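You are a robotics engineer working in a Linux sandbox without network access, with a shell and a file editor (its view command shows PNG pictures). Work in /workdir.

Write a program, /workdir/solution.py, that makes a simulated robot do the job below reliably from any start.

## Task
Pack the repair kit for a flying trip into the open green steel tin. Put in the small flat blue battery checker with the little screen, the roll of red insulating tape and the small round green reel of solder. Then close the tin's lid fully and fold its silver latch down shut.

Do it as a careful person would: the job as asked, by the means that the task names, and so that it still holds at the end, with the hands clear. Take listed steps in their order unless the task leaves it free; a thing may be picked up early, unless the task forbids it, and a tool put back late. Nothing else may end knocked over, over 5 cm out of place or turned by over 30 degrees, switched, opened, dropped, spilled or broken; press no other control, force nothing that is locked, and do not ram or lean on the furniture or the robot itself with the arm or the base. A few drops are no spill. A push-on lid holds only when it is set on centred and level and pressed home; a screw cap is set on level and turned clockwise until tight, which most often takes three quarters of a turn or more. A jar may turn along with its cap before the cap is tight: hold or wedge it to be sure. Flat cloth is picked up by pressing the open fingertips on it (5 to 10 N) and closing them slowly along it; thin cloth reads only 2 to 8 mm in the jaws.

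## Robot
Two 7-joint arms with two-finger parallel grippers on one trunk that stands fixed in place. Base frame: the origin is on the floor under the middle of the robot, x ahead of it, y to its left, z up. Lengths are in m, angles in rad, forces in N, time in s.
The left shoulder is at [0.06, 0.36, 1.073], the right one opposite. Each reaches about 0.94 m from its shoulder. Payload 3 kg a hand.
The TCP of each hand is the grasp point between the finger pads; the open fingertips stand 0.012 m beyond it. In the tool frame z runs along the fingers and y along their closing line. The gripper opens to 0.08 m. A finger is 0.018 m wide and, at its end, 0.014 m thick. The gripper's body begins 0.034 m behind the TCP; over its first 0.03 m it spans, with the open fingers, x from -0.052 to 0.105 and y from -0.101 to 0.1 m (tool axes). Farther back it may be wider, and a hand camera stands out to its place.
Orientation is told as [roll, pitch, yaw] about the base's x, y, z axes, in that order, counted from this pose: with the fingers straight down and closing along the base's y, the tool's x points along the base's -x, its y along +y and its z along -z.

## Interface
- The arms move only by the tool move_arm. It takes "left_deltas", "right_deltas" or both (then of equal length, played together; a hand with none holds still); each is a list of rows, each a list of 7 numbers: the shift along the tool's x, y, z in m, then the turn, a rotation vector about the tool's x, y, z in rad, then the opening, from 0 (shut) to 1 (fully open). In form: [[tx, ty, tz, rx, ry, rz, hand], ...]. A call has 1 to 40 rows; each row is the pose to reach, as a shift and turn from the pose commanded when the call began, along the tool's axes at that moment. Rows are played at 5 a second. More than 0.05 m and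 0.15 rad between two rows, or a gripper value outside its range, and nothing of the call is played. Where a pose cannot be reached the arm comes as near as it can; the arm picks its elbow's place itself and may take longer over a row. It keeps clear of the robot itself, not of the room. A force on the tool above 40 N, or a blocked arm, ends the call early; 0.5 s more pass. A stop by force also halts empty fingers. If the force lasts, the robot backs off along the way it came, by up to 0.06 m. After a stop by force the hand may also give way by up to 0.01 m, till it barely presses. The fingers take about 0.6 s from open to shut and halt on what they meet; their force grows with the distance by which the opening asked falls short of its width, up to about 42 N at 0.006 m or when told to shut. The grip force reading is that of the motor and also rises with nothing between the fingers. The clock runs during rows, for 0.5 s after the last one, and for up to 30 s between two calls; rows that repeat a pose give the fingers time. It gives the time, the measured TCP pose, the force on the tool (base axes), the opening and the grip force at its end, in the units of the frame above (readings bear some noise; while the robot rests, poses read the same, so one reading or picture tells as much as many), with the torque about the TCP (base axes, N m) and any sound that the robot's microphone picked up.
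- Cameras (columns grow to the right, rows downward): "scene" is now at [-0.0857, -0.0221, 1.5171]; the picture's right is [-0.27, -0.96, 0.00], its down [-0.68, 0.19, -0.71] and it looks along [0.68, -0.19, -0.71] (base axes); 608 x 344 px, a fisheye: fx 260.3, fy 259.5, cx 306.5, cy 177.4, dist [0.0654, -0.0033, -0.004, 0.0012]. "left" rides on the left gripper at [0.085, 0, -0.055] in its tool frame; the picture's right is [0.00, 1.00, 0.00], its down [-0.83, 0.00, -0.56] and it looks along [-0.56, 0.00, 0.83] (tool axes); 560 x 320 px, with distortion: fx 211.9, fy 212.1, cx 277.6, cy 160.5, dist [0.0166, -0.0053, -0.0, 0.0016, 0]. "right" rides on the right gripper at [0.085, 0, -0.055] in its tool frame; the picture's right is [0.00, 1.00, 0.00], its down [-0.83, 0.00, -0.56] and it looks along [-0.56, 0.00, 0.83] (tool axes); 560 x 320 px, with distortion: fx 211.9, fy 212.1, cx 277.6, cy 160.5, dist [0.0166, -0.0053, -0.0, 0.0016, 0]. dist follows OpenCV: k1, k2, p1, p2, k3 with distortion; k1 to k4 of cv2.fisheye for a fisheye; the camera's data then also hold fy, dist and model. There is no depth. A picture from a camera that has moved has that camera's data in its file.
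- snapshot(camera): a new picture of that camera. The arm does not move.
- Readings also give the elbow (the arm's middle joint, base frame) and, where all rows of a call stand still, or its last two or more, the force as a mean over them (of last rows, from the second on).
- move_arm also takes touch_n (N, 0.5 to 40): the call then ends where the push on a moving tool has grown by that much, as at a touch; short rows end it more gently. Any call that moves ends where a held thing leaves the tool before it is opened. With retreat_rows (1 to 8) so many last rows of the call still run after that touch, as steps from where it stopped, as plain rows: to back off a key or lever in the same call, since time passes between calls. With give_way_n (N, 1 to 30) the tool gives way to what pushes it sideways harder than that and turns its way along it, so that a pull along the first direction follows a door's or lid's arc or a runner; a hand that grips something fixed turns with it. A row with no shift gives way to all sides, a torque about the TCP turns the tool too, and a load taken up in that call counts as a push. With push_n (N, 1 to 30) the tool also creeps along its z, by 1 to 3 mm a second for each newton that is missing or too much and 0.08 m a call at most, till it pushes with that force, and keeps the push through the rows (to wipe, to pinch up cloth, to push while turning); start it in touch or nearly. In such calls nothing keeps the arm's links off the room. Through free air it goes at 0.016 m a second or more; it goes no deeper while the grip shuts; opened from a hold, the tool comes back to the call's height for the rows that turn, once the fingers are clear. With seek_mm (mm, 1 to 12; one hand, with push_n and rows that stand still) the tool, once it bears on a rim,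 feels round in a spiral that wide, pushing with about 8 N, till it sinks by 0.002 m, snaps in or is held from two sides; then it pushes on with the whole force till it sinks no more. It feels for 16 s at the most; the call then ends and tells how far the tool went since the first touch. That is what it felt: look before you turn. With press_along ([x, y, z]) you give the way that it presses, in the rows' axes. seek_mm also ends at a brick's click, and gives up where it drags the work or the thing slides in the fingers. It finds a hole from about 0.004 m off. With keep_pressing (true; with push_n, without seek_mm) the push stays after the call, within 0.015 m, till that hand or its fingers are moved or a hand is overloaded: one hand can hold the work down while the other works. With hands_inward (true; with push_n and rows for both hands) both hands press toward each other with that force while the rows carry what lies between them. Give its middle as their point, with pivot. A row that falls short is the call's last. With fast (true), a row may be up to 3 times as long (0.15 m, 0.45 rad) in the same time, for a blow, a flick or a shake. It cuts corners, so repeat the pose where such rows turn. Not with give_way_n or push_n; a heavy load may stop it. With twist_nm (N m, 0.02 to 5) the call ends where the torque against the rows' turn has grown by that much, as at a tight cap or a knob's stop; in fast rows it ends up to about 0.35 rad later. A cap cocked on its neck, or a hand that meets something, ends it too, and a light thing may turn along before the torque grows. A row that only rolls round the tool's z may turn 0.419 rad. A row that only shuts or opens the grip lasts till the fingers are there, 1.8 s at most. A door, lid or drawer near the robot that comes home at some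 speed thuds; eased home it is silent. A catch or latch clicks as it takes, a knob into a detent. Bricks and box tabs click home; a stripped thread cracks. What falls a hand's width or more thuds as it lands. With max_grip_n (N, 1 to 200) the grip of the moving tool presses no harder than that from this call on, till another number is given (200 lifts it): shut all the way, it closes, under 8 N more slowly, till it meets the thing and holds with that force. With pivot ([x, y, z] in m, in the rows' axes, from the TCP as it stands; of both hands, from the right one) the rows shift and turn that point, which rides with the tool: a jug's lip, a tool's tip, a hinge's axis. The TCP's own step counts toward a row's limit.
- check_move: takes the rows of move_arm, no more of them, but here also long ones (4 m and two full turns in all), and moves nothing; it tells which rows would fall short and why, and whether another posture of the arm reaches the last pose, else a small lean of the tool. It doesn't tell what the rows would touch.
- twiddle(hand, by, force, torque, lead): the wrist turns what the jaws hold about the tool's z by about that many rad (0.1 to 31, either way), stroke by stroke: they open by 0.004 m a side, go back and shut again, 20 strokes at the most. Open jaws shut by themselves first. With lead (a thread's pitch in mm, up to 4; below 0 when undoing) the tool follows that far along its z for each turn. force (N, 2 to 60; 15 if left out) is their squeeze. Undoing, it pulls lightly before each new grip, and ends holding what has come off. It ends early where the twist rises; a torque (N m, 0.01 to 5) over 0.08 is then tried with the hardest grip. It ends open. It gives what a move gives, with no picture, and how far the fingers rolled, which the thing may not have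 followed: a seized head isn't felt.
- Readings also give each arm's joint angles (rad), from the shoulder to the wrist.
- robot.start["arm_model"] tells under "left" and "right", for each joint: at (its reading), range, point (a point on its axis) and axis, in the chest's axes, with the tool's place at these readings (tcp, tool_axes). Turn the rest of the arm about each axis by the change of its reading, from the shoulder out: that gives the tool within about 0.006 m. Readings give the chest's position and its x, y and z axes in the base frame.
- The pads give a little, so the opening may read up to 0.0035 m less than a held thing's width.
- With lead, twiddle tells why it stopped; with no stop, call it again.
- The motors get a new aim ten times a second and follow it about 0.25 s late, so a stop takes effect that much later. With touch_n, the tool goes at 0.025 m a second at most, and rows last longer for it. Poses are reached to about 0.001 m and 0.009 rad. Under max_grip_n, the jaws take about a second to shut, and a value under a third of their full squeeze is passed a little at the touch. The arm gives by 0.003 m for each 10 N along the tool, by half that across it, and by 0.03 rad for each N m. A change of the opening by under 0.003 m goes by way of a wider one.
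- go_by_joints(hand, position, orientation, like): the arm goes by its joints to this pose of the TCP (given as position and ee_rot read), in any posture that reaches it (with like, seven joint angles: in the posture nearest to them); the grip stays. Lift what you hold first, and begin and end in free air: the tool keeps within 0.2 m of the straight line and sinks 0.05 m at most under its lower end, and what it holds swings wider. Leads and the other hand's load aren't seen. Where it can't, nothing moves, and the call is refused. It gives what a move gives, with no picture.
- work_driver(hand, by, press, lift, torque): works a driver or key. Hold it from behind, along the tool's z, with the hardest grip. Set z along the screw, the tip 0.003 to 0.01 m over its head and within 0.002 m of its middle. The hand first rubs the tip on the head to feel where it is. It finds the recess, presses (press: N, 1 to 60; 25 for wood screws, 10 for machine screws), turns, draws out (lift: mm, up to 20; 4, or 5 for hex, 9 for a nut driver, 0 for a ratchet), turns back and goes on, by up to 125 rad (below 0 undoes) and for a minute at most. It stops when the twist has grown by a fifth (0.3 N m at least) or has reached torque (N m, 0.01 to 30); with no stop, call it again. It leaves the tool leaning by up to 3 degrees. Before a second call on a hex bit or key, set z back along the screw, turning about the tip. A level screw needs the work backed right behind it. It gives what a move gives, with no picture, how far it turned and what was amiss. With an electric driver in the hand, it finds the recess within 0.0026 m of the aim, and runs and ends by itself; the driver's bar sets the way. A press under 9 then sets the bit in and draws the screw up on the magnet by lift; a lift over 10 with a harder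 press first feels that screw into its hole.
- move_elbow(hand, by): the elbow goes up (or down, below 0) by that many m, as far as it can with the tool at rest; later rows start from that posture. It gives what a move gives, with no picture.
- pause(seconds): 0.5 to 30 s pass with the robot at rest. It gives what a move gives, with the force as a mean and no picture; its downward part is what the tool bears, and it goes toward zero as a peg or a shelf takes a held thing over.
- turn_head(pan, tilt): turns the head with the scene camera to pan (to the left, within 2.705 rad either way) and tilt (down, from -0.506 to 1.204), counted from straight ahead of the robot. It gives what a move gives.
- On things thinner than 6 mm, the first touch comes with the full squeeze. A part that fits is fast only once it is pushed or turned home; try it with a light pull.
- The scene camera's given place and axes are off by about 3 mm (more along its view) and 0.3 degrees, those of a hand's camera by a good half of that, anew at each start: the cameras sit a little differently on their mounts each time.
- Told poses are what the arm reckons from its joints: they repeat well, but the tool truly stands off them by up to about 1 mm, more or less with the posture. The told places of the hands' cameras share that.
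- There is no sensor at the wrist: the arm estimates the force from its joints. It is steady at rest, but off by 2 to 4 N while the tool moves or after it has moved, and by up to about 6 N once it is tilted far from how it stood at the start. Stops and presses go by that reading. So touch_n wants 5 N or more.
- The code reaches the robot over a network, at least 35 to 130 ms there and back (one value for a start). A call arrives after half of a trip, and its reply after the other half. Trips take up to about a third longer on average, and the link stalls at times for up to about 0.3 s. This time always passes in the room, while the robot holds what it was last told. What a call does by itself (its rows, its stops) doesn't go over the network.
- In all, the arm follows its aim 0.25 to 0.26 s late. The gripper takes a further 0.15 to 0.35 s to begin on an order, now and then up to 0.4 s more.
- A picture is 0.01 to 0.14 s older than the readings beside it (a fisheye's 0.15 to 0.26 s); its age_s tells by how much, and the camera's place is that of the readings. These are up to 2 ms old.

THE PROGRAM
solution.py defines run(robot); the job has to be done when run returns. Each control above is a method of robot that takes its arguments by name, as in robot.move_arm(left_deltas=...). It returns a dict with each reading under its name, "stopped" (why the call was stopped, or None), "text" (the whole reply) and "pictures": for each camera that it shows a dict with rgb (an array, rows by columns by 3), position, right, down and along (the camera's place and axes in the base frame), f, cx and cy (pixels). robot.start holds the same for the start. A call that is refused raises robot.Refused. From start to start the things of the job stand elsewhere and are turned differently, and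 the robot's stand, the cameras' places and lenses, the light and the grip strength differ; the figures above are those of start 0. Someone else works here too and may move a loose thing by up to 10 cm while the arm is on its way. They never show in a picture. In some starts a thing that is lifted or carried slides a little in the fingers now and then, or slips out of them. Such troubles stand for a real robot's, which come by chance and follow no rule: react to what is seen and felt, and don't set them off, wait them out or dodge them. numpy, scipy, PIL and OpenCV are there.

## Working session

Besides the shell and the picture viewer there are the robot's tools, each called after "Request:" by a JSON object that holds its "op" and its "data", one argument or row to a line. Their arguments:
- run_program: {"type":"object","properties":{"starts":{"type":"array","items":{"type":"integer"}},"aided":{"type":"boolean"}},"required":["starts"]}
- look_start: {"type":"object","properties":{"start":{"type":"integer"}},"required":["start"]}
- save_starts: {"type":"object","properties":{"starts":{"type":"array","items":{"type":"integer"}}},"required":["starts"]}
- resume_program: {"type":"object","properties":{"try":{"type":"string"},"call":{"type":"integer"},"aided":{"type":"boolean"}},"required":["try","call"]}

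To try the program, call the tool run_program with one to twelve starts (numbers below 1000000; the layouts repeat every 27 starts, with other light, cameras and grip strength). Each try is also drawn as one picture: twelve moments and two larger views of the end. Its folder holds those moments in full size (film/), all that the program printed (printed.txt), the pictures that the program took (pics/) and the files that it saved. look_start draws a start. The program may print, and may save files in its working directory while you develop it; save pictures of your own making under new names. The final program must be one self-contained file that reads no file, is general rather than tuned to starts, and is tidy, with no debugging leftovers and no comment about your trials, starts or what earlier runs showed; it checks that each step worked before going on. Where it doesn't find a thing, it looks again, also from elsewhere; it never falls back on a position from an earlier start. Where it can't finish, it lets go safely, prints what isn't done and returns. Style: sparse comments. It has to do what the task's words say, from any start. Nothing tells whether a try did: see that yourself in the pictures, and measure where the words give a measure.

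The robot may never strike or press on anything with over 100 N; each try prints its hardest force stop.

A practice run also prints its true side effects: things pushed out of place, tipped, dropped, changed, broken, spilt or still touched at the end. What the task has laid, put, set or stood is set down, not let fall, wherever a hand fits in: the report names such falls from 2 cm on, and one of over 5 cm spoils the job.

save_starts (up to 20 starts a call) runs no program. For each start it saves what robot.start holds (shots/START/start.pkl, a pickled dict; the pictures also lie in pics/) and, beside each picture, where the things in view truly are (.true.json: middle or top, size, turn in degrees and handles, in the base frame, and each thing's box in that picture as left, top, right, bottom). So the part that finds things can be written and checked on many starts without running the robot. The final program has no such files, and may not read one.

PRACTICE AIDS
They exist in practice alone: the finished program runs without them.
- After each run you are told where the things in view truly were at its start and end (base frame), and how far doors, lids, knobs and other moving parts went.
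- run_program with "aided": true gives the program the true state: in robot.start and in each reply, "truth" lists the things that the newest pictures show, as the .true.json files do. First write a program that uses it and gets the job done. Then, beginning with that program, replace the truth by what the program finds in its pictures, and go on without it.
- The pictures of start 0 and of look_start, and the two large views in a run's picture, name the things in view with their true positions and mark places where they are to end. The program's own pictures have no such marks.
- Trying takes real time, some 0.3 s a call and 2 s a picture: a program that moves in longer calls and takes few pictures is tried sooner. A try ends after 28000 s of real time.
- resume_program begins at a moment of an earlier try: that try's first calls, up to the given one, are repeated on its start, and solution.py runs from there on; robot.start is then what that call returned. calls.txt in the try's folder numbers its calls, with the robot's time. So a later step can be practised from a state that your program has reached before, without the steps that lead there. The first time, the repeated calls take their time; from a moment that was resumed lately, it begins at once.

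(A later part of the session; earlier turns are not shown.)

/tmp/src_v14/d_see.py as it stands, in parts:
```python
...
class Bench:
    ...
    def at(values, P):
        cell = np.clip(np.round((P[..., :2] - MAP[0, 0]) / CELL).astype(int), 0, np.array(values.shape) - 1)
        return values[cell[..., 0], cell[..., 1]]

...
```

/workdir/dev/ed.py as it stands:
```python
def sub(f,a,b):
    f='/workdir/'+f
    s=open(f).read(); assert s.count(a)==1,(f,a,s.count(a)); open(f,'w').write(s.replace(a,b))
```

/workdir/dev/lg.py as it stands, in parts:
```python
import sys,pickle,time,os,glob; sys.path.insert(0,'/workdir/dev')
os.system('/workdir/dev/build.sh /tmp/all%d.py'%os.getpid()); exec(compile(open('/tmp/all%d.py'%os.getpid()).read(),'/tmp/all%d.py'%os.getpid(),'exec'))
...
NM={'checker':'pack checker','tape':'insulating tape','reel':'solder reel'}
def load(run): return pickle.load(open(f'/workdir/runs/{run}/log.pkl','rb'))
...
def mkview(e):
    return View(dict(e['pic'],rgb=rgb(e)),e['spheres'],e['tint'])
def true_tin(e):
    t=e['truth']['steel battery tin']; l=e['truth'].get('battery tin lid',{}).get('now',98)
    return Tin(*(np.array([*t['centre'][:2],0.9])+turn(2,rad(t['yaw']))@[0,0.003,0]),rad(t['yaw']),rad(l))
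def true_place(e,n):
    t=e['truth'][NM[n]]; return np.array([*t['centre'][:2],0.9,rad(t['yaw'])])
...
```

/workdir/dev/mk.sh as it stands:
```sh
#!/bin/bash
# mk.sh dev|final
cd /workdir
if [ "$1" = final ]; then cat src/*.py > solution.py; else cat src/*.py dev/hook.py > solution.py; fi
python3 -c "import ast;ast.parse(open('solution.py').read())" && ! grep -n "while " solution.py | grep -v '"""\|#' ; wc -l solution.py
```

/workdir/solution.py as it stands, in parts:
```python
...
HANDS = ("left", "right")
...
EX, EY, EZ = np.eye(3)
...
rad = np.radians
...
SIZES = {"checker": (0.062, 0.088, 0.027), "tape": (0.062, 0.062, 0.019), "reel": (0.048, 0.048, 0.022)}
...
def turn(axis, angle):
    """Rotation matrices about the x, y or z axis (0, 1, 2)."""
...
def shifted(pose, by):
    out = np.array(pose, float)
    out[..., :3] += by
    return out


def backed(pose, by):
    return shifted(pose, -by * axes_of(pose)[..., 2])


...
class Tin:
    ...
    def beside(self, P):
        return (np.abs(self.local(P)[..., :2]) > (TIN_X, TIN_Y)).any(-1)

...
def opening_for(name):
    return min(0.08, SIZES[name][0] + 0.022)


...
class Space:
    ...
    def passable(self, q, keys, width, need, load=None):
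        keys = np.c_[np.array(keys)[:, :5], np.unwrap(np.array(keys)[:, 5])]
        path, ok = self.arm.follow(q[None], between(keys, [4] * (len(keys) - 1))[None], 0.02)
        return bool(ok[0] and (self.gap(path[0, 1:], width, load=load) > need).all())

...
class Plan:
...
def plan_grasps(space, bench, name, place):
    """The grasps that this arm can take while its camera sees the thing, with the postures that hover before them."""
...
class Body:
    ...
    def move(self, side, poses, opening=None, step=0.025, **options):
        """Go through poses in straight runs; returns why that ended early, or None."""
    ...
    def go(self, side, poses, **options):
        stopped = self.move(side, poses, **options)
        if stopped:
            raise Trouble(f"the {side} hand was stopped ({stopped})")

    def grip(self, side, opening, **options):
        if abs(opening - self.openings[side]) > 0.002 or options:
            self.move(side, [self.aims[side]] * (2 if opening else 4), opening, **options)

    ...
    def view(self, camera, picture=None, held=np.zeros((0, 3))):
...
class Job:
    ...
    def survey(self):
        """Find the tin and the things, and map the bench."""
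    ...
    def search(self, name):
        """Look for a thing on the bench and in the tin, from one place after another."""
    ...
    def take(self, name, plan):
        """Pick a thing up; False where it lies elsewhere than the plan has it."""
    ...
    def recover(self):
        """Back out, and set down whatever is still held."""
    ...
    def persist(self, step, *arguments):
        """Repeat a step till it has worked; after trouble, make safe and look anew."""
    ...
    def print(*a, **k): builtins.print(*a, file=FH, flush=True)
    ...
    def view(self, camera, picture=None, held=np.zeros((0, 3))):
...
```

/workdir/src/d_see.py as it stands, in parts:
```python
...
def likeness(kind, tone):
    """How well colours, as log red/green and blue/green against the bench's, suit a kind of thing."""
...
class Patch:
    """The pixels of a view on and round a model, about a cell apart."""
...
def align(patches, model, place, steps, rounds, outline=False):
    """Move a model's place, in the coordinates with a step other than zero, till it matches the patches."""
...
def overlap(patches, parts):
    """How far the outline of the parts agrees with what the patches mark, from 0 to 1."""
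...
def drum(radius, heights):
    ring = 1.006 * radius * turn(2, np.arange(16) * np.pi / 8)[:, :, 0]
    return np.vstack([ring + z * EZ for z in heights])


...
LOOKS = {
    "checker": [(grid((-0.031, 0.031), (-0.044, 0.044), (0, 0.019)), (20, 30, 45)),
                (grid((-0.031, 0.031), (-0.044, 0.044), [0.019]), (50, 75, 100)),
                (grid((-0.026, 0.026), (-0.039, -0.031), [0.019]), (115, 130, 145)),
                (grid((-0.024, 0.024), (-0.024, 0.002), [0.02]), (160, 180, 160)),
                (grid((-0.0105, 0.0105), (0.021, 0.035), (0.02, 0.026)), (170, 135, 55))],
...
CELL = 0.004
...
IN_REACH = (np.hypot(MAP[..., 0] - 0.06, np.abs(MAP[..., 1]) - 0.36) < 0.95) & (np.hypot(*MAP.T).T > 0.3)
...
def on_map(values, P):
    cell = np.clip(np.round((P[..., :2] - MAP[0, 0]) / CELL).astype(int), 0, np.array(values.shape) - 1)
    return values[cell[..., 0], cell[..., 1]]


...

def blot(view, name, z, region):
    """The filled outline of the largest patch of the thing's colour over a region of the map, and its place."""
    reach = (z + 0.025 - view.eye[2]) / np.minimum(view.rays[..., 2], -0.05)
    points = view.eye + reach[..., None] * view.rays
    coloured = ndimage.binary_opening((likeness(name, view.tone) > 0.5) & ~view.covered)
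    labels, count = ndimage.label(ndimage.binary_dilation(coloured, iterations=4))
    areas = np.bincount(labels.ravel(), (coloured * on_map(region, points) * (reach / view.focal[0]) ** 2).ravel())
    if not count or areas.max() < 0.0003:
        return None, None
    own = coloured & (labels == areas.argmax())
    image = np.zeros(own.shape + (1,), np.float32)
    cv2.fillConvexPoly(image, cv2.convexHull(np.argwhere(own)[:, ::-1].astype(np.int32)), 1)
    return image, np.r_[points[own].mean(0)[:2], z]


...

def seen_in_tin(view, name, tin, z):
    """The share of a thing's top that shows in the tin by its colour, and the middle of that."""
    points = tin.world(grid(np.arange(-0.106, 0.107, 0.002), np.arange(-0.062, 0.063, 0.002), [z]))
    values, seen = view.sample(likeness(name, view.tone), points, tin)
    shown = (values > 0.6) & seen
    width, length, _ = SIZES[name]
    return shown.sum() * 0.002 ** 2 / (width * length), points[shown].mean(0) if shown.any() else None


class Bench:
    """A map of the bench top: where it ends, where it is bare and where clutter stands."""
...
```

View /tmp/s.png

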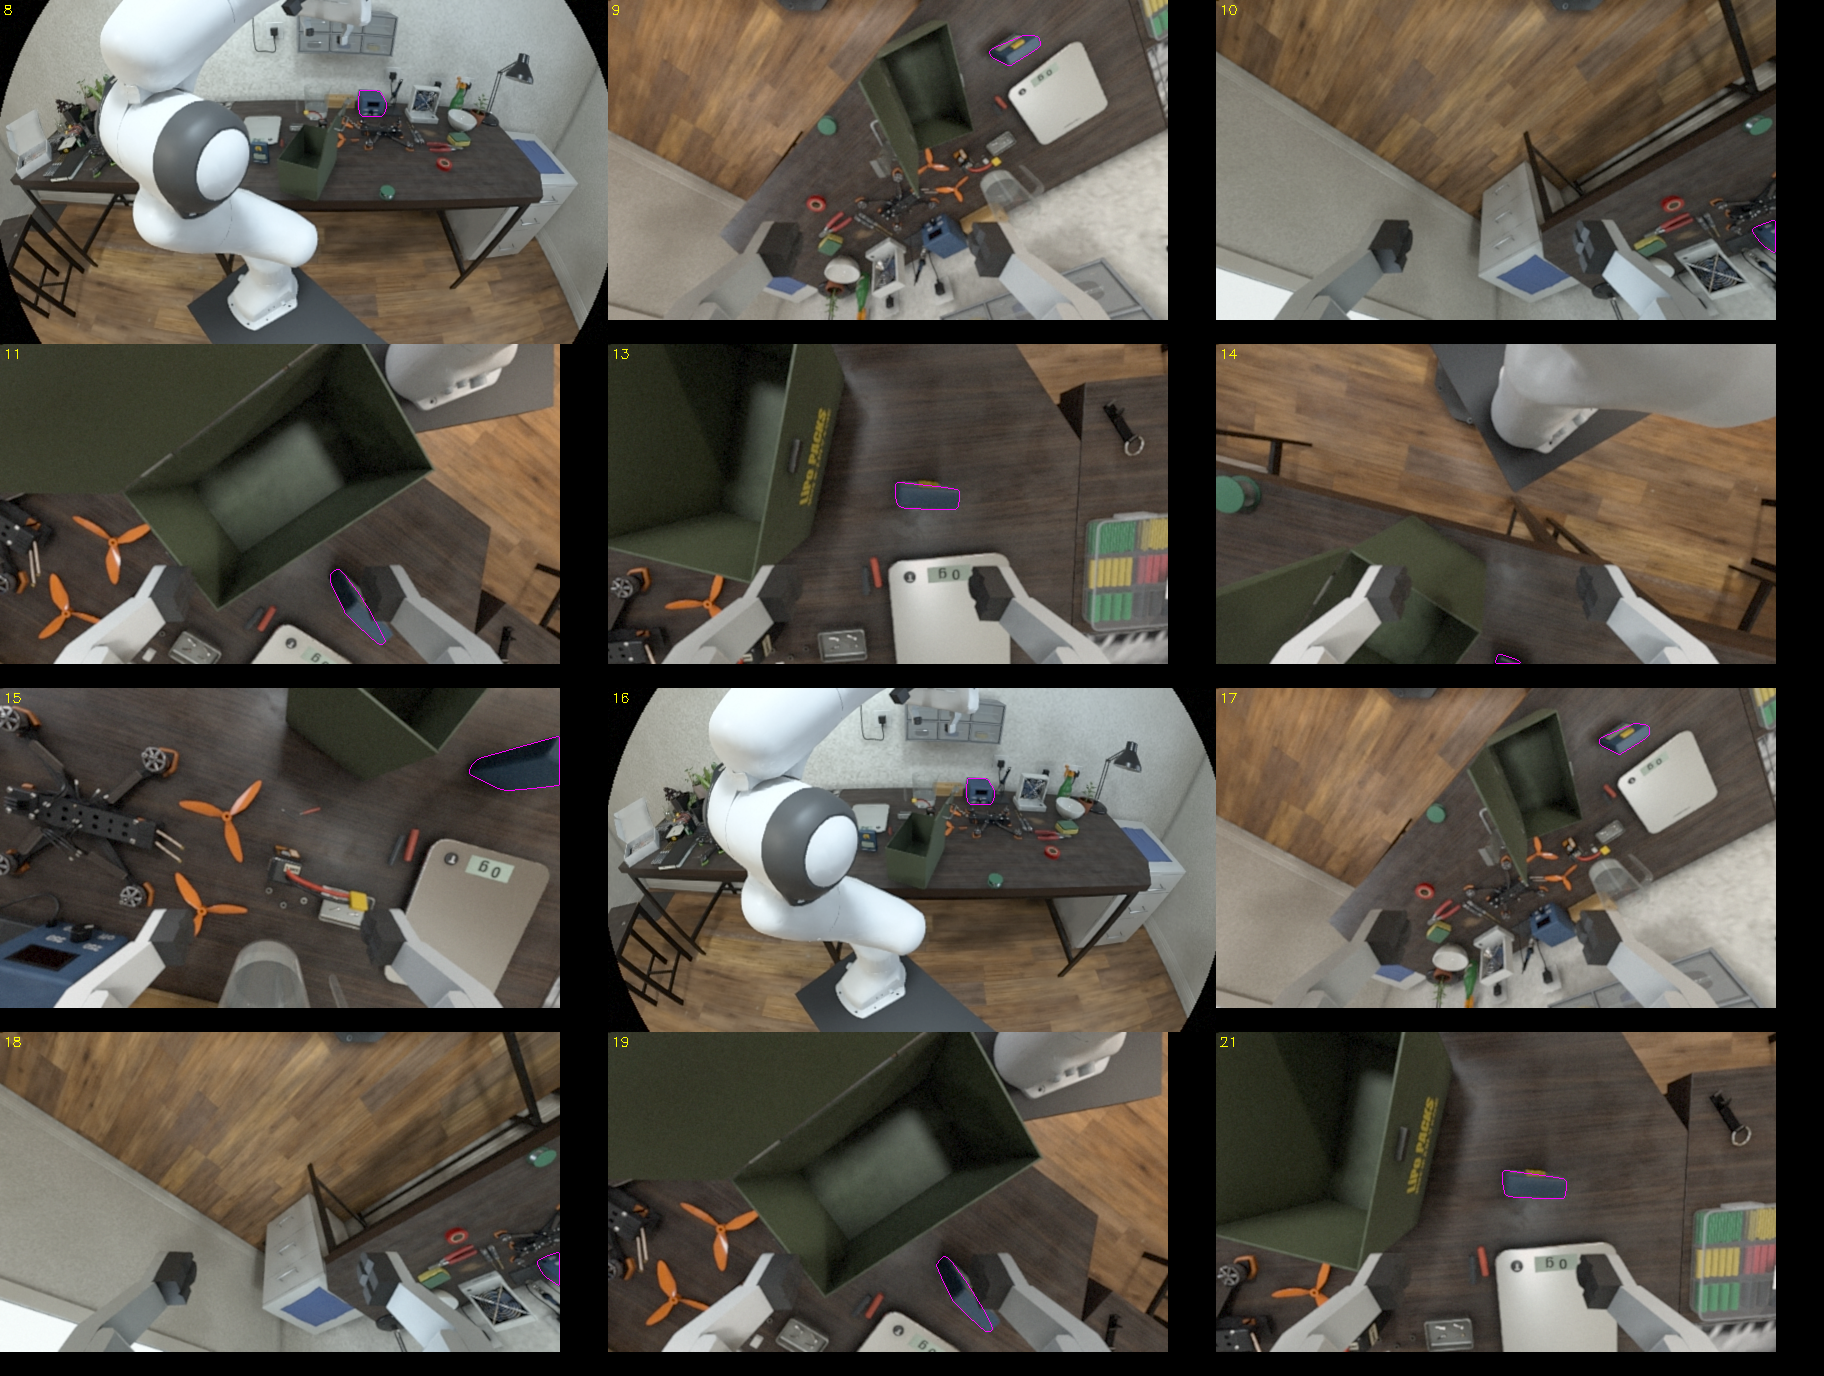

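```bash
cd /workdir && cat > /tmp/e.py <<'E'
import sys; sys.path.insert(0,'/workdir/dev')
from ed import sub
S='src/d_see.py'
s=open('/workdir/'+S).read()
i,j=s.index('def blot('),s.index('def seen_in_tin')
s=s[:i]+'''def blots(view, name, z, region):
    """Filled outlines and places of the largest whole patches of the thing's colour over a region of the map."""
    reach = (z + 0.025 - view.eye[2]) / np.minimum(view.rays[..., 2], -0.05)
    points = view.eye + reach[..., None] * view.rays
    coloured = ndimage.binary_opening((likeness(name, view.tone) > 0.5) & ~view.covered)
    labels, _ = ndimage.label(ndimage.binary_dilation(coloured, iterations=4))
    areas = np.bincount(labels.ravel(), (coloured * on_map(region, points) * (reach / view.focal[0]) ** 2).ravel())
    areas[np.r_[labels[0], labels[-1], labels[:, 0], labels[:, -1]]] = 0
    for label in np.argsort(-areas)[:min(3, (areas > 0.0003).sum())]:
        own = coloured & (labels == label)
        image = np.zeros(own.shape + (1,), np.float32)
        cv2.fillConvexPoly(image, cv2.convexHull(np.argwhere(own)[:, ::-1].astype(np.int32)), 1)
        yield image, np.r_[points[own].mean(0)[:2], z]


def stances(name):
    """The thing's body lying flat, and on each edge with its faces towards x."""
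    body = LOOKS[name][0][0] - LOOKS[name][0][0].mean(0)
    turns = [np.eye(3), turn(1, np.pi / 2), turn(1, np.pi / 2) @ turn(2, np.pi / 2)][:3 if name == "checker" else 2]
    return [body @ R.T + (body @ R[2]).max() * EZ for R in turns]


def fit_outline(patch, body, place):
    def model(at):
        return [at[:3] + body @ turn(2, at[3]).T]

    place = align([patch], model, place, np.array([0.003, 0.003, 0, 0.08]), 10, outline=True)
    return overlap([patch], model(place)), place, body[:, 2].max()


def find_upright(view, name, tin, region):
    """The place and the height of a thing that stands on edge, or None."""
    fits = [(0.0, None, 0.0)]
    for image, middle in blots(view, name, tin.origin[2], region):
        patch = Patch(view, image, [middle + drum(0.06, (0, 0.09))], 0.003, 0.01, tin)
        fits += [fit_outline(patch, body, np.r_[middle, yaw]) for body in stances(name) for yaw in rad(range(0, 180, 30))]
    match, place, height = max(fits, key=lambda fit: fit[0])
    return (place, height) if match > 0.7 and height > 0.03 else None


'''+s[j:]
open('/workdir/'+S,'w').write(s)
E
python3 /tmp/e.py; cat > /tmp/t.py <<'E'
exec(open('/workdir/dev/lg.py').read().split("if __name__")[0])
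for run in ('014_start26','014_start0','014_start24'):
  L=load(run); tin=true_tin(L[5])
  B=Bench([mkview(e) for e in L[:6]],tin,{n:true_place(L[5],n) for n in NM})
  region=(B.clutter>CELL)&(B.inside>0)&IN_REACH
  for k,e in enumerate(L[:22 if run[-2:]=='26' else 30]):
    v=mkview(e)
    for n in NM:
        t=e['truth'].get(NM[n])
        if not t or e['held']: continue
        r=find_upright(v,n,tin,region)
        if r or (t['centre'][2]>0.93 and tin.beside(np.array(t['centre']))): print(run,k,n,e['cam'],t['centre'],t['yaw'],r)
E
python3 /tmp/t.py
cat > dev/exp_stand.py <<'E'

# ======== EXPERIMENT: stand each thing on edge before packing it
def _stand(self, name):
    body = self.body; place = self.things[name]; width = opening_for(name); best = None
    for side in HANDS:
        space = self.space(side, name)
        poses, hovers, cost = plan_grasps(space, self.bench, name, place)
        for k in np.argsort(cost):
            g = poses[k]
            if g[4] > rad(-9) or (name == 'checker' and abs(np.cos(g[5] - place[3])) > 0.01): continue
            low = np.r_[g[:2], 0.9 + (0.085 if name == 'checker' else 0.045), 0, g[4] + rad(82), g[5]]
            keys = [backed(g, 0.1), shifted(low, 0.06 * EZ), low, shifted(backed(low, 0.05), 0.01 * EZ), shifted(backed(low, 0.05), 0.12 * EZ)]
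            if space.passable(hovers[k], keys, width, -0.02):
                best = Plan(side=side, start=hovers[k], grasp=g, load=np.zeros((1, 3))); break
        if best: break
    if not best: print('no stand plan', name); return
    if not self.take(name, best): return
    body.go(side, keys[1:2]); body.move(side, [shifted(low, -0.05 * EZ)], step=0.003, touch_n=7)
    body.grip(side, 0.08); self.things[name] = self.held[2]; self.held = None
    body.go(side, [shifted(backed(body.aims[side], 0.05), 0.015 * EZ), keys[-1]], step=0.01)
    body.go(side, [np.r_[keys[-1][:4], 0.3, g[5]]])
    print('stood', name)
def _work(self):
    self.survey()
    for name in SIZES:
        try: _stand(self, name); self.search(name)
        except Trouble as t: print('stand trouble', t); self.recover()
        self.persist(self.pack, name)
Job.work = _work
E
dev/mk.sh dev; cat dev/exp_stand.py >> solution.py
```

```text
014_start26 0 reel scene [0.496, 0.28, 0.911] -49.0 (array([0.482, 0.279, 0.9  , 0.935]), np.float64(0.048288))
014_start26 2 tape left [0.8, 0.193, 0.909] -93.0 (array([0.775, 0.202, 0.9  , 2.835]), np.float64(0.062372))
014_start26 2 reel left [0.496, 0.28, 0.911] -49.0 (array([0.491, 0.282, 0.9  , 3.182]), np.float64(0.048288))
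014_start26 3 tape left [0.8, 0.193, 0.909] -93.0 (array([0.78 , 0.204, 0.9  , 2.717]), np.float64(0.062372))
014_start26 8 checker scene [0.305, 0.709, 0.944] -54.0 None
014_start26 9 checker left [0.305, 0.709, 0.944] -54.0 (array([0.307, 0.715, 0.9  , 0.573]), np.float64(0.088))
014_start26 9 tape left [0.8, 0.193, 0.909] -93.0 (array([0.779, 0.203, 0.9  , 2.699]), np.float64(0.062372))
014_start26 10 checker right [0.305, 0.709, 0.944] -54.0 None
014_start26 11 checker left [0.305, 0.709, 0.944] -54.0 (array([0.307, 0.713, 0.9  , 0.603]), np.float64(0.088))
014_start26 12 checker left [0.305, 0.709, 0.944] -54.0 None
014_start26 13 checker left [0.305, 0.709, 0.944] -54.0 (array([0.308, 0.711, 0.9  , 0.655]), np.float64(0.088))
014_start26 13 reel left [0.496, 0.28, 0.911] -49.0 (array([0.189, 0.945, 0.9  , 1.125]), np.float64(0.048288))
014_start26 14 checker left [0.305, 0.709, 0.944] -54.0 None
014_start26 15 checker left [0.305, 0.709, 0.944] -54.0 None
014_start26 16 checker scene [0.305, 0.709, 0.944] -54.0 None
014_start26 17 checker left [0.305, 0.709, 0.944] -54.0 (array([0.307, 0.715, 0.9  , 0.579]), np.float64(0.088))
014_start26 17 tape left [0.8, 0.193, 0.909] -93.0 (array([0.778, 0.204, 0.9  , 2.742]), np.float64(0.062372))
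014_start26 18 checker right [0.305, 0.709, 0.944] -54.0 None
014_start26 19 checker left [0.305, 0.709, 0.944] -54.0 (array([0.306, 0.713, 0.9  , 0.606]), np.float64(0.088))
014_start26 20 checker left [0.305, 0.709, 0.944] -54.0 None
014_start26 21 checker left [0.305, 0.709, 0.944] -54.0 (array([0.308, 0.711, 0.9  , 0.645]), np.float64(0.088))
014_start26 21 reel left [0.496, 0.28, 0.911] -49.0 (array([0.19 , 0.945, 0.9  , 1.126]), np.float64(0.048288))
014_start0 0 tape scene [0.638, -0.229, 0.909] -160.0 (array([ 0.618, -0.228,  0.9  ,  2.89 ]), np.float64(0.062372))
014_start0 2 tape left [0.638, -0.229, 0.909] -160.0 (array([ 0.626, -0.213,  0.9  ,  2.142]), np.float64(0.062372))
014_start0 3 tape left [0.638, -0.229, 0.909] -160.0 (array([ 0.623, -0.206,  0.9  ,  2.148]), np.float64(0.062372))
014_start0 5 tape scene [0.638, -0.229, 0.909] -160.0 (array([ 0.621, -0.227,  0.9  , -0.308]), np.float64(0.062372))
014_start0 13 tape scene [0.65, -0.326, 0.909] -158.0 (array([ 0.635, -0.32 ,  0.9  ,  2.663]), np.float64(0.062372))
014_start0 14 tape left [0.65, -0.326, 0.909] -158.0 (array([ 0.636, -0.299,  0.9  ,  2.034]), np.float64(0.062372))
014_start0 28 reel scene [0.331, -0.427, 1.395] -124.0 None
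014_start0 29 reel left [0.33, -0.426, 1.395] -124.0 None
014_start24 0 tape scene [0.641, -0.253, 0.909] -167.0 (array([ 0.606, -0.248,  0.9  , -0.383]), np.float64(0.062372))
014_start24 1 reel right [0.673, -0.454, 0.911] 83.0 (array([ 0.666, -0.45 ,  0.9  , -0.696]), np.float64(0.048288))
014_start24 2 tape left [0.641, -0.253, 0.909] -167.0 (array([ 0.63 , -0.241,  0.9  ,  2.143]), np.float64(0.062372))
014_start24 3 tape left [0.641, -0.253, 0.909] -167.0 (array([ 0.626, -0.23 ,  0.9  ,  1.85 ]), np.float64(0.062372))
014_start24 4 reel right [0.673, -0.454, 0.911] 83.0 (array([ 0.665, -0.452,  0.9  ,  0.55 ]), np.float64(0.048288))
014_start24 5 tape scene [0.641, -0.253, 0.909] -167.0 (array([ 0.61 , -0.248,  0.9  ,  2.825]), np.float64(0.062372))
014_start24 8 tape scene [0.641, -0.253, 0.909] -167.0 (array([ 0.608, -0.247,  0.9  ,  2.8  ]), np.float64(0.062372))
014_start24 9 tape left [0.641, -0.253, 0.909] -167.0 (array([ 0.625, -0.23 ,  0.9  ,  2.092]), np.float64(0.062372))
014_start24 10 reel right [0.673, -0.454, 0.911] 83.0 (array([ 0.667, -0.452,  0.9  ,  0.061]), np.float64(0.048288))
014_start24 18 tape scene [0.641, -0.253, 0.909] -167.0 (array([ 0.608, -0.246,  0.9  ,  2.785]), np.float64(0.062372))
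014_start24 19 tape left [0.641, -0.253, 0.909] -167.0 (array([ 0.627, -0.23 ,  0.9  ,  2.077]), np.float64(0.062372))
014_start24 20 reel right [0.673, -0.454, 0.911] 83.0 (array([ 0.667, -0.451,  0.9  ,  0.061]), np.float64(0.048288))
014_start24 23 tape scene [0.641, -0.253, 0.909] -167.0 (array([ 0.608, -0.246,  0.9  , -0.351]), np.float64(0.062372))
014_start24 24 tape left [0.641, -0.253, 0.909] -167.0 (array([ 0.625, -0.23 ,  0.9  ,  1.863]), np.float64(0.062372))
014_start24 25 reel right [0.673, -0.454, 0.911] 83.0 (array([ 0.667, -0.452,  0.9  ,  0.578]), np.float64(0.048288))
443:            while chain[-1] != 1:
1877 solution.py
```

Request:
{"op": "run_program", "data": {
  "starts": [1,5],
  "aided": true
}}

```text
start 1: the program ran to its end; ended at 242 s after 127 calls; force stops 0; side effects: none; picture: runs/015_start1/film.png
truly, at the start (base frame, m): pack checker middle [0.637, 0.18, 0.913], turned 104.0 degrees; steel battery tin middle [0.608, -0.055, 0.967], turned -94.0 degrees; insulating tape middle [0.566, -0.406, 0.909], turned -21.0 degrees; solder reel middle [0.614, -0.32, 0.911], turned 92.0 degrees; battery tin lid middle [0.688, -0.06, 1.104], turned to 98.0 degrees (shut 0.0, open 98.0); battery tin latch middle [0.71, -0.062, 1.191], turned to 100.0 degrees (shut 0.0, open 100.0)
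truly, at the end (base frame, m): pack checker middle [0.608, -0.054, 0.917], turned 92.0 degrees; steel battery tin middle [0.608, -0.055, 0.967], turned -94.0 degrees; insulating tape middle [0.601, -0.054, 0.939], turned 17.0 degrees; solder reel middle [0.605, -0.054, 0.959], turned -83.0 degrees; battery tin lid middle [0.688, -0.06, 1.104], turned to 98.0 degrees (shut 0.0, open 98.0); battery tin latch middle [0.71, -0.062, 1.191], turned to 100.0 degrees (shut 0.0, open 100.0)
truly, parts that move: battery tin lid turns from 0 (shut) to 98 (open) degrees: 98 at the start, 98 to 98 on the way, 98 at the end; battery tin latch turns from 0 (shut) to 100 (open) degrees: 100 at the start, 100 to 100 on the way, 100 at the end; second drone motor turns from 0 (shut) to 360 (open) degrees: -0 at the start, -0 to -0 on the way, -0 at the end; case clip turns from 0 (shut) to 90 (open) degrees: -0 at the start, -0 to -0 on the way, -0 at the end; kitchen scale tare button slides from 0 (shut) to 2 (open) mm: -0 at the start, -0 to -0 on the way, -0 at the end; key ring turns from -5 (shut) to 150 (open) degrees: -0.5 at the start, -0.5 to -0.5 on the way, -0.5 at the end; second drone motor turns from 0 (shut) to 360 (open) degrees: -0 at the start, -0 to -0 on the way, -0 at the end; second drone motor turns from 0 (shut) to 360 (open) degrees: -0 at the start, -0 to -0 on the way, -0 at the end
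no stand plan checker
stood tape
stood reel
Not done: the lid is not shut; the latch is not folded shut.

start 5: the program ran to its end; ended at 297 s after 150 calls; force stops 0; side effects: pack checker was let fall 2 cm into its place; picture: runs/015_start5/film.png
truly, at the start (base frame, m): pack checker middle [0.732, 0.336, 0.913], turned -37.0 degrees; steel battery tin middle [0.749, 0.037, 0.967], turned -69.0 degrees; insulating tape middle [0.721, -0.441, 0.909], turned -39.0 degrees; solder reel middle [0.845, -0.176, 0.911], turned 113.0 degrees; battery tin lid middle [0.824, 0.065, 1.104], turned to 98.0 degrees (shut 0.0, open 98.0); battery tin latch middle [0.845, 0.074, 1.191], turned to 100.0 degrees (shut 0.0, open 100.0)
truly, at the end (base frame, m): steel battery tin middle [0.749, 0.037, 0.967], turned -69.0 degrees; insulating tape middle [0.74, 0.03, 0.935], turned -76.0 degrees; battery tin lid middle [0.824, 0.065, 1.104], turned to 98.0 degrees (shut 0.0, open 98.0); battery tin latch middle [0.845, 0.074, 1.191], turned to 100.0 degrees (shut 0.0, open 100.0)
truly, parts that move: battery tin lid turns from 0 (shut) to 98 (open) degrees: 98 at the start, 98 to 98 on the way, 98 at the end; battery tin latch turns from 0 (shut) to 100 (open) degrees: 100 at the start, 100 to 100 on the way, 100 at the end; case clip turns from 0 (shut) to 90 (open) degrees: -0 at the start, -0 to -0 on the way, -0 at the end; heat-shrink case lid turns from 0 (shut) to 100 (open) degrees: -0 at the start, -0 to -0 on the way, -0 at the end; kitchen scale tare button slides from 0 (shut) to 2 (open) mm: -0 at the start, -0 to -0 on the way, -0 at the end; key ring turns from -5 (shut) to 150 (open) degrees: -0.5 at the start, -0.5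 to -0.5 on the way, -0.5 at the end; second drone motor turns from 0 (shut) to 360 (open) degrees: -0 at the start, -0 to -0 on the way, -0 at the end; second drone motor turns from 0 (shut) to 360 (open) degrees: -0 at the start, -0 to -0 on the way, -0 at the end
stood checker
stood tape
no stand plan reel
Not done: the lid is not shut; the latch is not folded shut.
```

```bash
cd /workdir && for s in 1 5; do grep -v "^      \|view#\|park" runs/015_start$s/dev.log | cut -c1-170 | sed 's/np.float64//g'; done
```

```text
  > survey [] sim=0 real=0
    fit_tin n=3 m=0.94 [ 0.608 -0.055  0.902  4.652  1.71 ] err(tin xyz)=[-0.4 -2.6  1.9] +0.5 lid=98.0 latch=100.0
    fit_tin n=3 m=0.94 [ 0.608 -0.055  0.902  4.652  1.71 ] err(tin xyz)=[-0.4 -2.6  1.9] +0.5 lid=98.0 latch=100.0
    fit_tin n=3 m=0.94 [ 0.608 -0.055  0.902  4.652  1.71 ] err(tin xyz)=[-0.4 -2.6  1.9] +0.5 lid=98.0 latch=100.0
    fit_tin n=6 m=0.93 [ 0.607 -0.055  0.902  4.646  1.71 ] err(tin xyz)=[-0.2 -3.6  2.3] +0.2 lid=98.0 latch=100.0
    fit_tin n=6 m=0.93 [ 0.609 -0.054  0.9    4.649  1.71 ] err(tin xyz)=[-0.6 -2.5  0. ] +0.4 lid=98.0 latch=100.0
    fit_checker n=6 m=0.95 [0.634 0.18  0.9   1.82 ] err=[-2.6 -0. ] +0 true=[0.637, 0.18, 0.913]
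    fit_tape n=6 m=0.99 [ 0.564 -0.406  0.9    0.   ] err=[-2.4  0.1] +0 true=[0.566, -0.406, 0.909]
    fit_reel n=6 m=0.98 [ 0.611 -0.319  0.9    0.   ] err=[-3.1  0.7] +0 true=[0.614, -0.32, 0.911]
no stand plan checker
  > search ['checker'] sim=8 real=19
    fit_tin n=3 m=0.92 [ 0.608 -0.055  0.9    4.642  1.71 ] err(tin xyz)=[-0.1 -3.3  0. ] -0.1 lid=98.0 latch=100.0
    fit_checker n=3 m=0.94 [0.636 0.179 0.9   1.821] err=[-1.4 -1.1] +0 true=[0.637, 0.18, 0.913]
    fit_checker n=3 m=0.94 [0.636 0.179 0.9   1.821] err=[-1.4 -1.1] +0 true=[0.637, 0.18, 0.913]
    fit_checker n=3 m=0.94 [0.636 0.179 0.9   1.821] err=[-1.4 -1.1] +0 true=[0.637, 0.18, 0.913]
  > choose ['checker'] sim=8 real=28
    plan right c=3.0 fall=0.022 drop=0.011 grasp=[  0. -10.  14.] goal=[-0.    -0.019  0.052] [  0.   9. 356.] hops=2 spot=None
  > take ['checker'] sim=8 real=34
    fit_checker n=1 m=0.97 [0.639 0.18  0.9   1.82 ] err=[1.6 0.4] +0 true=[0.637, 0.18, 0.913]
    fit_checker n=1 m=0.97 [0.639 0.18  0.9   1.82 ] err=[1.6 0.4] +0 true=[0.637, 0.18, 0.913]
    fit_checker n=1 m=0.85 [0.639 0.181 0.9   1.823] err=[2.2 0.8] +0 true=[0.637, 0.18, 0.913]
    fit_checker n=1 m=0.85 [0.639 0.181 0.9   1.823] err=[2.2 0.8] +0 true=[0.637, 0.18, 0.913]
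  > put_in ['checker'] sim=45 real=64
    fit_tin n=2 m=0.93 [ 0.61  -0.055  0.9    4.647  1.71 ] err(tin xyz)=[-0.1 -1.   0. ] +0.3 lid=98.0 latch=100.0
  > peek ['checker', 'right'] sim=59 real=81
  > lies_in_tin ['checker'] sim=61 real=83
    in tin True pile=[-0.     0.002  0.023] true=[-0.001 -0.002  0.017] [(0.59)]
  > take ['tape'] sim=61 real=83
    fit_tape n=1 m=1.00 [ 0.567 -0.406  0.9    0.   ] err=[0.6 0.3] +0 true=[0.566, -0.406, 0.909]
    fit_tape n=1 m=1.00 [ 0.567 -0.406  0.9    0.   ] err=[0.6 0.3] +0 true=[0.566, -0.406, 0.909]
    fit_tape n=1 m=0.99 [ 0.567 -0.406  0.9    0.   ] err=[ 0.6 -0.3] +0 true=[0.566, -0.406, 0.909]
    fit_tape n=1 m=0.99 [ 0.567 -0.406  0.9    0.   ] err=[ 0.6 -0.3] +0 true=[0.566, -0.406, 0.909]
stood tape
  > search ['tape'] sim=94 real=120
    fit_tin n=3 m=0.92 [ 0.608 -0.055  0.9    4.643  1.71 ] err(tin xyz)=[ 0.3 -3.1  0. ] +0.0 lid=98.0 latch=100.0
    upright tape (array([ 0.54938988, -0.41209503,  0.9       ,  2.52469978]), (0.062372)) err=[-4.6 -3.1] +0 true=[0.554, -0.409, 0.93]
  > view_of [] sim=97 real=126
  > lies_in_tin ['tape'] sim=102 real=130
    in tin False pile=[-0.     0.002  0.023] true=[ 0.357 -0.029  0.03 ] [(0.0)]
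    upright tape (array([ 0.55364024, -0.40895734,  0.9       ,  1.9597869 ]), (0.062372)) err=[-0.4  0. ] +0 true=[0.554, -0.409, 0.93]
  > topple ['tape'] sim=102 real=130
    upright tape (array([ 0.55249215, -0.41029551,  0.9       ,  1.89121203]), (0.062372)) err=[-1.5 -1.3] +0 true=[0.554, -0.409, 0.93]
  > search ['tape'] sim=117 real=144
    fit_tin n=3 m=0.93 [ 0.608 -0.055  0.9    4.645  1.71 ] err(tin xyz)=[ 0.2 -3.1  0. ] +0.2 lid=98.0 latch=100.0
    fit_tape n=3 m=0.97 [ 0.565 -0.443  0.9    0.   ] err=[-1.6  0.5] +0 true=[0.567, -0.443, 0.909]
  > choose ['tape'] sim=120 real=149
    plan right c=2.4 fall=0.017 drop=0.017 grasp=[ 0.  0. 15.] goal=[-0.    -0.013  0.056] [  0.   0. 356.] hops=2 spot=None
  > take ['tape'] sim=120 real=153
    fit_tape n=1 m=1.00 [ 0.567 -0.443  0.9    0.   ] err=[-0.3 -0.2] +0 true=[0.567, -0.443, 0.909]
    fit_tape n=1 m=1.00 [ 0.567 -0.443  0.9    0.   ] err=[-0.3 -0.2] +0 true=[0.567, -0.443, 0.909]
    fit_tape n=1 m=1.00 [ 0.567 -0.443  0.9    0.   ] err=[ 0.  -0.2] +0 true=[0.567, -0.443, 0.909]
    fit_tape n=1 m=1.00 [ 0.567 -0.443  0.9    0.   ] err=[ 0.  -0.2] +0 true=[0.567, -0.443, 0.909]
  > put_in ['tape'] sim=144 real=175
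    fit_tin n=2 m=0.90 [ 0.61  -0.055  0.9    4.648  1.71 ] err(tin xyz)=[-0.2 -1.4  0. ] +0.3 lid=98.0 latch=100.0
  > peek ['tape', 'right'] sim=158 real=194
  > lies_in_tin ['tape'] sim=159 real=196
    in tin True pile=[ 0.    -0.013  0.042] true=[-0.    -0.008  0.038] [(0.52)]
  > take ['reel'] sim=159 real=196
    fit_reel n=1 m=1.00 [ 0.614 -0.319  0.9    0.   ] err=[0.2 0.7] +0 true=[0.614, -0.32, 0.911]
    fit_reel n=1 m=1.00 [ 0.614 -0.319  0.9    0.   ] err=[0.2 0.7] +0 true=[0.614, -0.32, 0.911]
    fit_reel n=1 m=0.85 [ 0.615 -0.32   0.9    0.   ] err=[0.9 0.3] +0 true=[0.614, -0.32, 0.911]
    fit_reel n=1 m=0.85 [ 0.615 -0.32   0.9    0.   ] err=[0.9 0.3] +0 true=[0.614, -0.32, 0.911]
stood reel
  > search ['reel'] sim=196 real=231
    fit_tin n=3 m=0.91 [ 0.608 -0.055  0.9    4.642  1.71 ] err(tin xyz)=[ 0.2 -3.1  0. ] -0.1 lid=98.0 latch=100.0
    fit_reel n=3 m=0.97 [ 0.61  -0.323  0.9    0.   ] err=[-2.8 -0.2] +0 true=[0.613, -0.323, 0.911]
    fit_reel n=3 m=0.97 [ 0.61  -0.323  0.9    0.   ] err=[-2.8 -0.2] +0 true=[0.613, -0.323, 0.911]
  > choose ['reel'] sim=200 real=239
    plan right c=1.0 fall=0.003 drop=0.003 grasp=[ 0.  0. 15.] goal=[-0.    -0.013  0.065] [  0.   0. 356.] hops=2 spot=None
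  > take ['reel'] sim=200 real=245
    fit_reel n=1 m=1.00 [ 0.612 -0.324  0.9    0.   ] err=[-0.9 -1. ] +0 true=[0.613, -0.323, 0.911]
    fit_reel n=1 m=1.00 [ 0.612 -0.324  0.9    0.   ] err=[-0.9 -1. ] +0 true=[0.613, -0.323, 0.911]
    fit_reel n=1 m=1.00 [ 0.613 -0.324  0.9    0.   ] err=[-0.4 -1. ] +0 true=[0.613, -0.323, 0.911]
    fit_reel n=1 m=1.00 [ 0.613 -0.324  0.9    0.   ] err=[-0.4 -1. ] +0 true=[0.613, -0.323, 0.911]
  > put_in ['reel'] sim=224 real=264
    fit_tin n=2 m=0.89 [ 0.61  -0.055  0.9    4.647  1.71 ] err(tin xyz)=[ 0.3 -1.   0. ] +0.3 lid=98.0 latch=100.0
  > peek ['reel', 'right'] sim=236 real=278
  > lies_in_tin ['reel'] sim=237 real=280
    in tin True pile=[-0.    -0.013  0.064] true=[-0.001 -0.005  0.059] [(0.86)]
  > finish [] sim=237 real=280
  > recover [] sim=237 real=280
Not done: the lid is not shut; the latch is not folded shut.
real=282 cpu=36
  > survey [] sim=0 real=0
    fit_tin n=3 m=0.91 [0.753 0.037 0.898 5.072 1.71 ] err(tin xyz)=[ 1.7  0.3 -1.6] -0.4 lid=98.0 latch=100.0
    fit_tin n=3 m=0.91 [0.753 0.037 0.898 5.072 1.71 ] err(tin xyz)=[ 1.7  0.3 -1.6] -0.4 lid=98.0 latch=100.0
    fit_tin n=3 m=0.91 [0.753 0.037 0.898 5.072 1.71 ] err(tin xyz)=[ 1.7  0.3 -1.6] -0.4 lid=98.0 latch=100.0
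    fit_tin n=6 m=0.91 [0.753 0.036 0.898 5.074 1.71 ] err(tin xyz)=[ 2.1  0.7 -2.3] -0.3 lid=98.0 latch=100.0
    fit_tin n=6 m=0.90 [0.752 0.036 0.9   5.077 1.71 ] err(tin xyz)=[ 1.9 -0.2  0. ] -0.1 lid=98.0 latch=100.0
    fit_checker n=6 m=0.95 [0.731 0.335 0.9   5.638] err=[-1.3 -0.5] +0 true=[0.732, 0.336, 0.913]
    fit_tape n=6 m=0.98 [ 0.719 -0.442  0.9    0.   ] err=[-2.3 -1.1] +0 true=[0.721, -0.441, 0.909]
    fit_reel n=6 m=0.92 [ 0.842 -0.178  0.9    0.   ] err=[-2.9 -2. ] +0 true=[0.845, -0.176, 0.911]
  > take ['checker'] sim=7 real=16
    fit_checker n=1 m=0.88 [0.732 0.336 0.9   5.64 ] err=[ 0.1 -0.3] +0 true=[0.732, 0.336, 0.913]
    fit_checker n=1 m=0.88 [0.732 0.336 0.9   5.64 ] err=[ 0.1 -0.3] +0 true=[0.732, 0.336, 0.913]
    fit_checker n=1 m=0.85 [0.732 0.335 0.9   5.64 ] err=[-0.1 -1. ] +0 true=[0.732, 0.336, 0.913]
    fit_checker n=1 m=0.85 [0.732 0.335 0.9   5.64 ] err=[-0.1 -1. ] +0 true=[0.732, 0.336, 0.913]
stood checker
  > search ['checker'] sim=52 real=60
    fit_tin n=3 m=0.89 [0.753 0.035 0.9   5.087 1.71 ] err(tin xyz)=[2.8 0.1 0. ] +0.4 lid=98.0 latch=100.0
    upright checker (array([0.72815585, 0.33282129, 0.9       , 0.99018181]), (0.088)) err=[-0.8 -2.2] +94 true=[0.729, 0.335, 0.944]
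  > view_of [] sim=56 real=69
  > lies_in_tin ['checker'] sim=64 real=75
    in tin False pile=[ 0.    -0.014  0.004] true=[-0.288  0.087  0.044] [(0.0)]
    upright checker (array([0.73171646, 0.3379447 , 0.9       , 0.927762  ]), (0.088)) err=[2.7 2.9] +90 true=[0.729, 0.335, 0.944]
  > topple ['checker'] sim=64 real=76
    upright checker (array([0.73186203, 0.336309  , 0.9       , 0.91853011]), (0.088)) err=[2.9 1.3] +90 true=[0.729, 0.335, 0.944]
  > search ['checker'] sim=82 real=90
    fit_tin n=3 m=0.93 [0.753 0.036 0.9   5.075 1.71 ] err(tin xyz)=[1.9 0.1 0. ] -0.2 lid=98.0 latch=100.0
    fit_checker n=3 m=0.91 [0.761 0.376 0.9   5.63 ] err=[-0.9 -0.7] -0 true=[0.762, 0.377, 0.913]
  > choose ['checker'] sim=88 real=100
    plan left c=3.7 fall=0.030 drop=0.030 grasp=[  0.   0. 413.] goal=[-0.    -0.025  0.052] [  0.   0. 381.] hops=3 spot=None
  > take ['checker'] sim=88 real=104
    fit_checker n=1 m=0.99 [0.76  0.378 0.9   5.636] err=[-1.5  0.6] -0 true=[0.762, 0.377, 0.913]
    fit_checker n=1 m=0.99 [0.76  0.378 0.9   5.636] err=[-1.5  0.6] -0 true=[0.762, 0.377, 0.913]
    fit_checker n=1 m=0.85 [0.761 0.378 0.9   5.635] err=[-1.2  1.3] -0 true=[0.762, 0.377, 0.913]
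    fit_checker n=1 m=0.85 [0.761 0.378 0.9   5.635] err=[-1.2  1.3] -0 true=[0.762, 0.377, 0.913]
  > put_in ['checker'] sim=118 real=131
    fit_tin n=2 m=0.92 [0.75  0.038 0.9   5.083 1.71 ] err(tin xyz)=[-0.2 -1.7  0. ] +0.2 lid=98.0 latch=100.0
  > peek ['checker', 'left'] sim=132 real=150
  > lies_in_tin ['checker'] sim=133 real=152
    in tin True pile=[0.    0.    0.023] true=[-0.     0.     0.017] [(0.42)]
  > take ['tape'] sim=133 real=152
    fit_tape n=1 m=1.00 [ 0.722 -0.442  0.9    0.   ] err=[ 1.  -1.4] +0 true=[0.721, -0.441, 0.909]
    fit_tape n=1 m=1.00 [ 0.722 -0.442  0.9    0.   ] err=[ 1.  -1.4] +0 true=[0.721, -0.441, 0.909]
    fit_tape n=1 m=0.94 [ 0.722 -0.443  0.9    0.   ] err=[ 1.  -1.6] +0 true=[0.721, -0.441, 0.909]
    fit_tape n=1 m=0.94 [ 0.722 -0.443  0.9    0.   ] err=[ 1.  -1.6] +0 true=[0.721, -0.441, 0.909]
stood tape
  > search ['tape'] sim=173 real=191
    fit_tin n=3 m=0.89 [0.753 0.036 0.9   5.087 1.71 ] err(tin xyz)=[2.8 0.1 0. ] +0.5 lid=98.0 latch=100.0
    upright tape (array([ 0.70205679, -0.44522269,  0.9       ,  1.98864117]), (0.062372)) err=[-5.9 -0.2] +0 true=[0.708, -0.445, 0.93]
  > view_of [] sim=176 real=197
  > lies_in_tin ['tape'] sim=181 real=202
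    in tin False pile=[0.    0.    0.023] true=[ 0.431 -0.218  0.03 ] [(0.0)]
    upright tape (array([ 0.70808763, -0.44613125,  0.9       ,  1.72220021]), (0.062372)) err=[ 0.1 -1.1] +0 true=[0.708, -0.445, 0.93]
  > topple ['tape'] sim=181 real=202
    upright tape (array([ 0.7061982 , -0.44526962,  0.9       ,  1.8109744 ]), (0.062372)) err=[-1.8 -0.3] +0 true=[0.708, -0.445, 0.93]
  > search ['tape'] sim=197 real=214
    fit_tin n=3 m=0.91 [0.753 0.035 0.9   5.085 1.71 ] err(tin xyz)=[2.9 0.3 0. ] +0.3 lid=98.0 latch=100.0
    fit_tape n=3 m=0.87 [ 0.712 -0.488  0.9    1.811] err=[-2.8 -0.6] +0 true=[0.715, -0.487, 0.909]
    fit_tape n=3 m=0.96 [ 0.712 -0.488  0.9    0.   ] err=[-2.8 -0.6] +0 true=[0.715, -0.487, 0.909]
  > choose ['tape'] sim=201 real=222
    plan right c=2.8 fall=0.017 drop=0.015 grasp=[ 0.  0. 30.] goal=[ 0.    -0.016  0.056] [  0.  -6. 381.] hops=2 spot=None
  > take ['tape'] sim=201 real=225
    fit_tape n=1 m=1.00 [ 0.714 -0.488  0.9    0.   ] err=[-0.7 -1.4] +0 true=[0.715, -0.487, 0.909]
    fit_tape n=1 m=1.00 [ 0.714 -0.488  0.9    0.   ] err=[-0.7 -1.4] +0 true=[0.715, -0.487, 0.909]
    fit_tape n=1 m=1.00 [ 0.715 -0.488  0.9    0.   ] err=[-0.3 -1.5] +0 true=[0.715, -0.487, 0.909]
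    fit_tape n=1 m=1.00 [ 0.715 -0.488  0.9    0.   ] err=[-0.3 -1.5] +0 true=[0.715, -0.487, 0.909]
  > put_in ['tape'] sim=227 real=251
    fit_tin n=2 m=0.91 [0.753 0.036 0.9   5.074 1.71 ] err(tin xyz)=[1.9 0.3 0. ] -0.3 lid=98.0 latch=100.0
  > peek ['tape', 'right'] sim=241 real=270
  > lies_in_tin ['tape'] sim=242 real=271
    in tin True pile=[ 0.    -0.016  0.042] true=[ 0.002 -0.014  0.035] [(0.33)]
no stand plan reel
  > search ['reel'] sim=242 real=272
    fit_tin n=3 m=0.89 [0.753 0.036 0.9   5.087 1.71 ] err(tin xyz)=[2.8 0.2 0. ] +0.5 lid=98.0 latch=100.0
    fit_reel n=3 m=0.83 [ 0.842 -0.178  0.9    0.   ] err=[-3.1 -2.4] +0 true=[0.845, -0.176, 0.911]
    fit_reel n=3 m=0.83 [ 0.842 -0.178  0.9    0.   ] err=[-3.1 -2.4] +0 true=[0.845, -0.176, 0.911]
  > choose ['reel'] sim=249 real=280
    plan right c=1.3 fall=0.003 drop=0.002 grasp=[  0. -10. 345.] goal=[ 0.    -0.017  0.065] [  0.  -6. 381.] hops=2 spot=None
  > take ['reel'] sim=249 real=284
    fit_reel n=1 m=1.00 [ 0.844 -0.177  0.9    0.   ] err=[-0.9 -1.4] +0 true=[0.845, -0.176, 0.911]
    fit_reel n=1 m=1.00 [ 0.844 -0.177  0.9    0.   ] err=[-0.9 -1.4] +0 true=[0.845, -0.176, 0.911]
    fit_reel n=1 m=1.00 [ 0.845 -0.177  0.9    0.   ] err=[-0.3 -1.5] +0 true=[0.845, -0.176, 0.911]
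    fit_reel n=1 m=1.00 [ 0.845 -0.177  0.9    0.   ] err=[-0.3 -1.5] +0 true=[0.845, -0.176, 0.911]
  > put_in ['reel'] sim=275 real=306
    fit_tin n=2 m=0.90 [0.753 0.036 0.9   5.074 1.71 ] err(tin xyz)=[2.1 0.4 0. ] -0.3 lid=98.0 latch=100.0
  > peek ['reel', 'right'] sim=289 real=323
  > lies_in_tin ['reel'] sim=290 real=325
    in tin True pile=[ 0.    -0.018  0.064] true=[-0.    -0.018  0.056] [(0.67)]
  > finish [] sim=290 real=325
  > recover [] sim=290 real=325
Not done: the lid is not shut; the latch is not folded shut.
real=330 cpu=34
```

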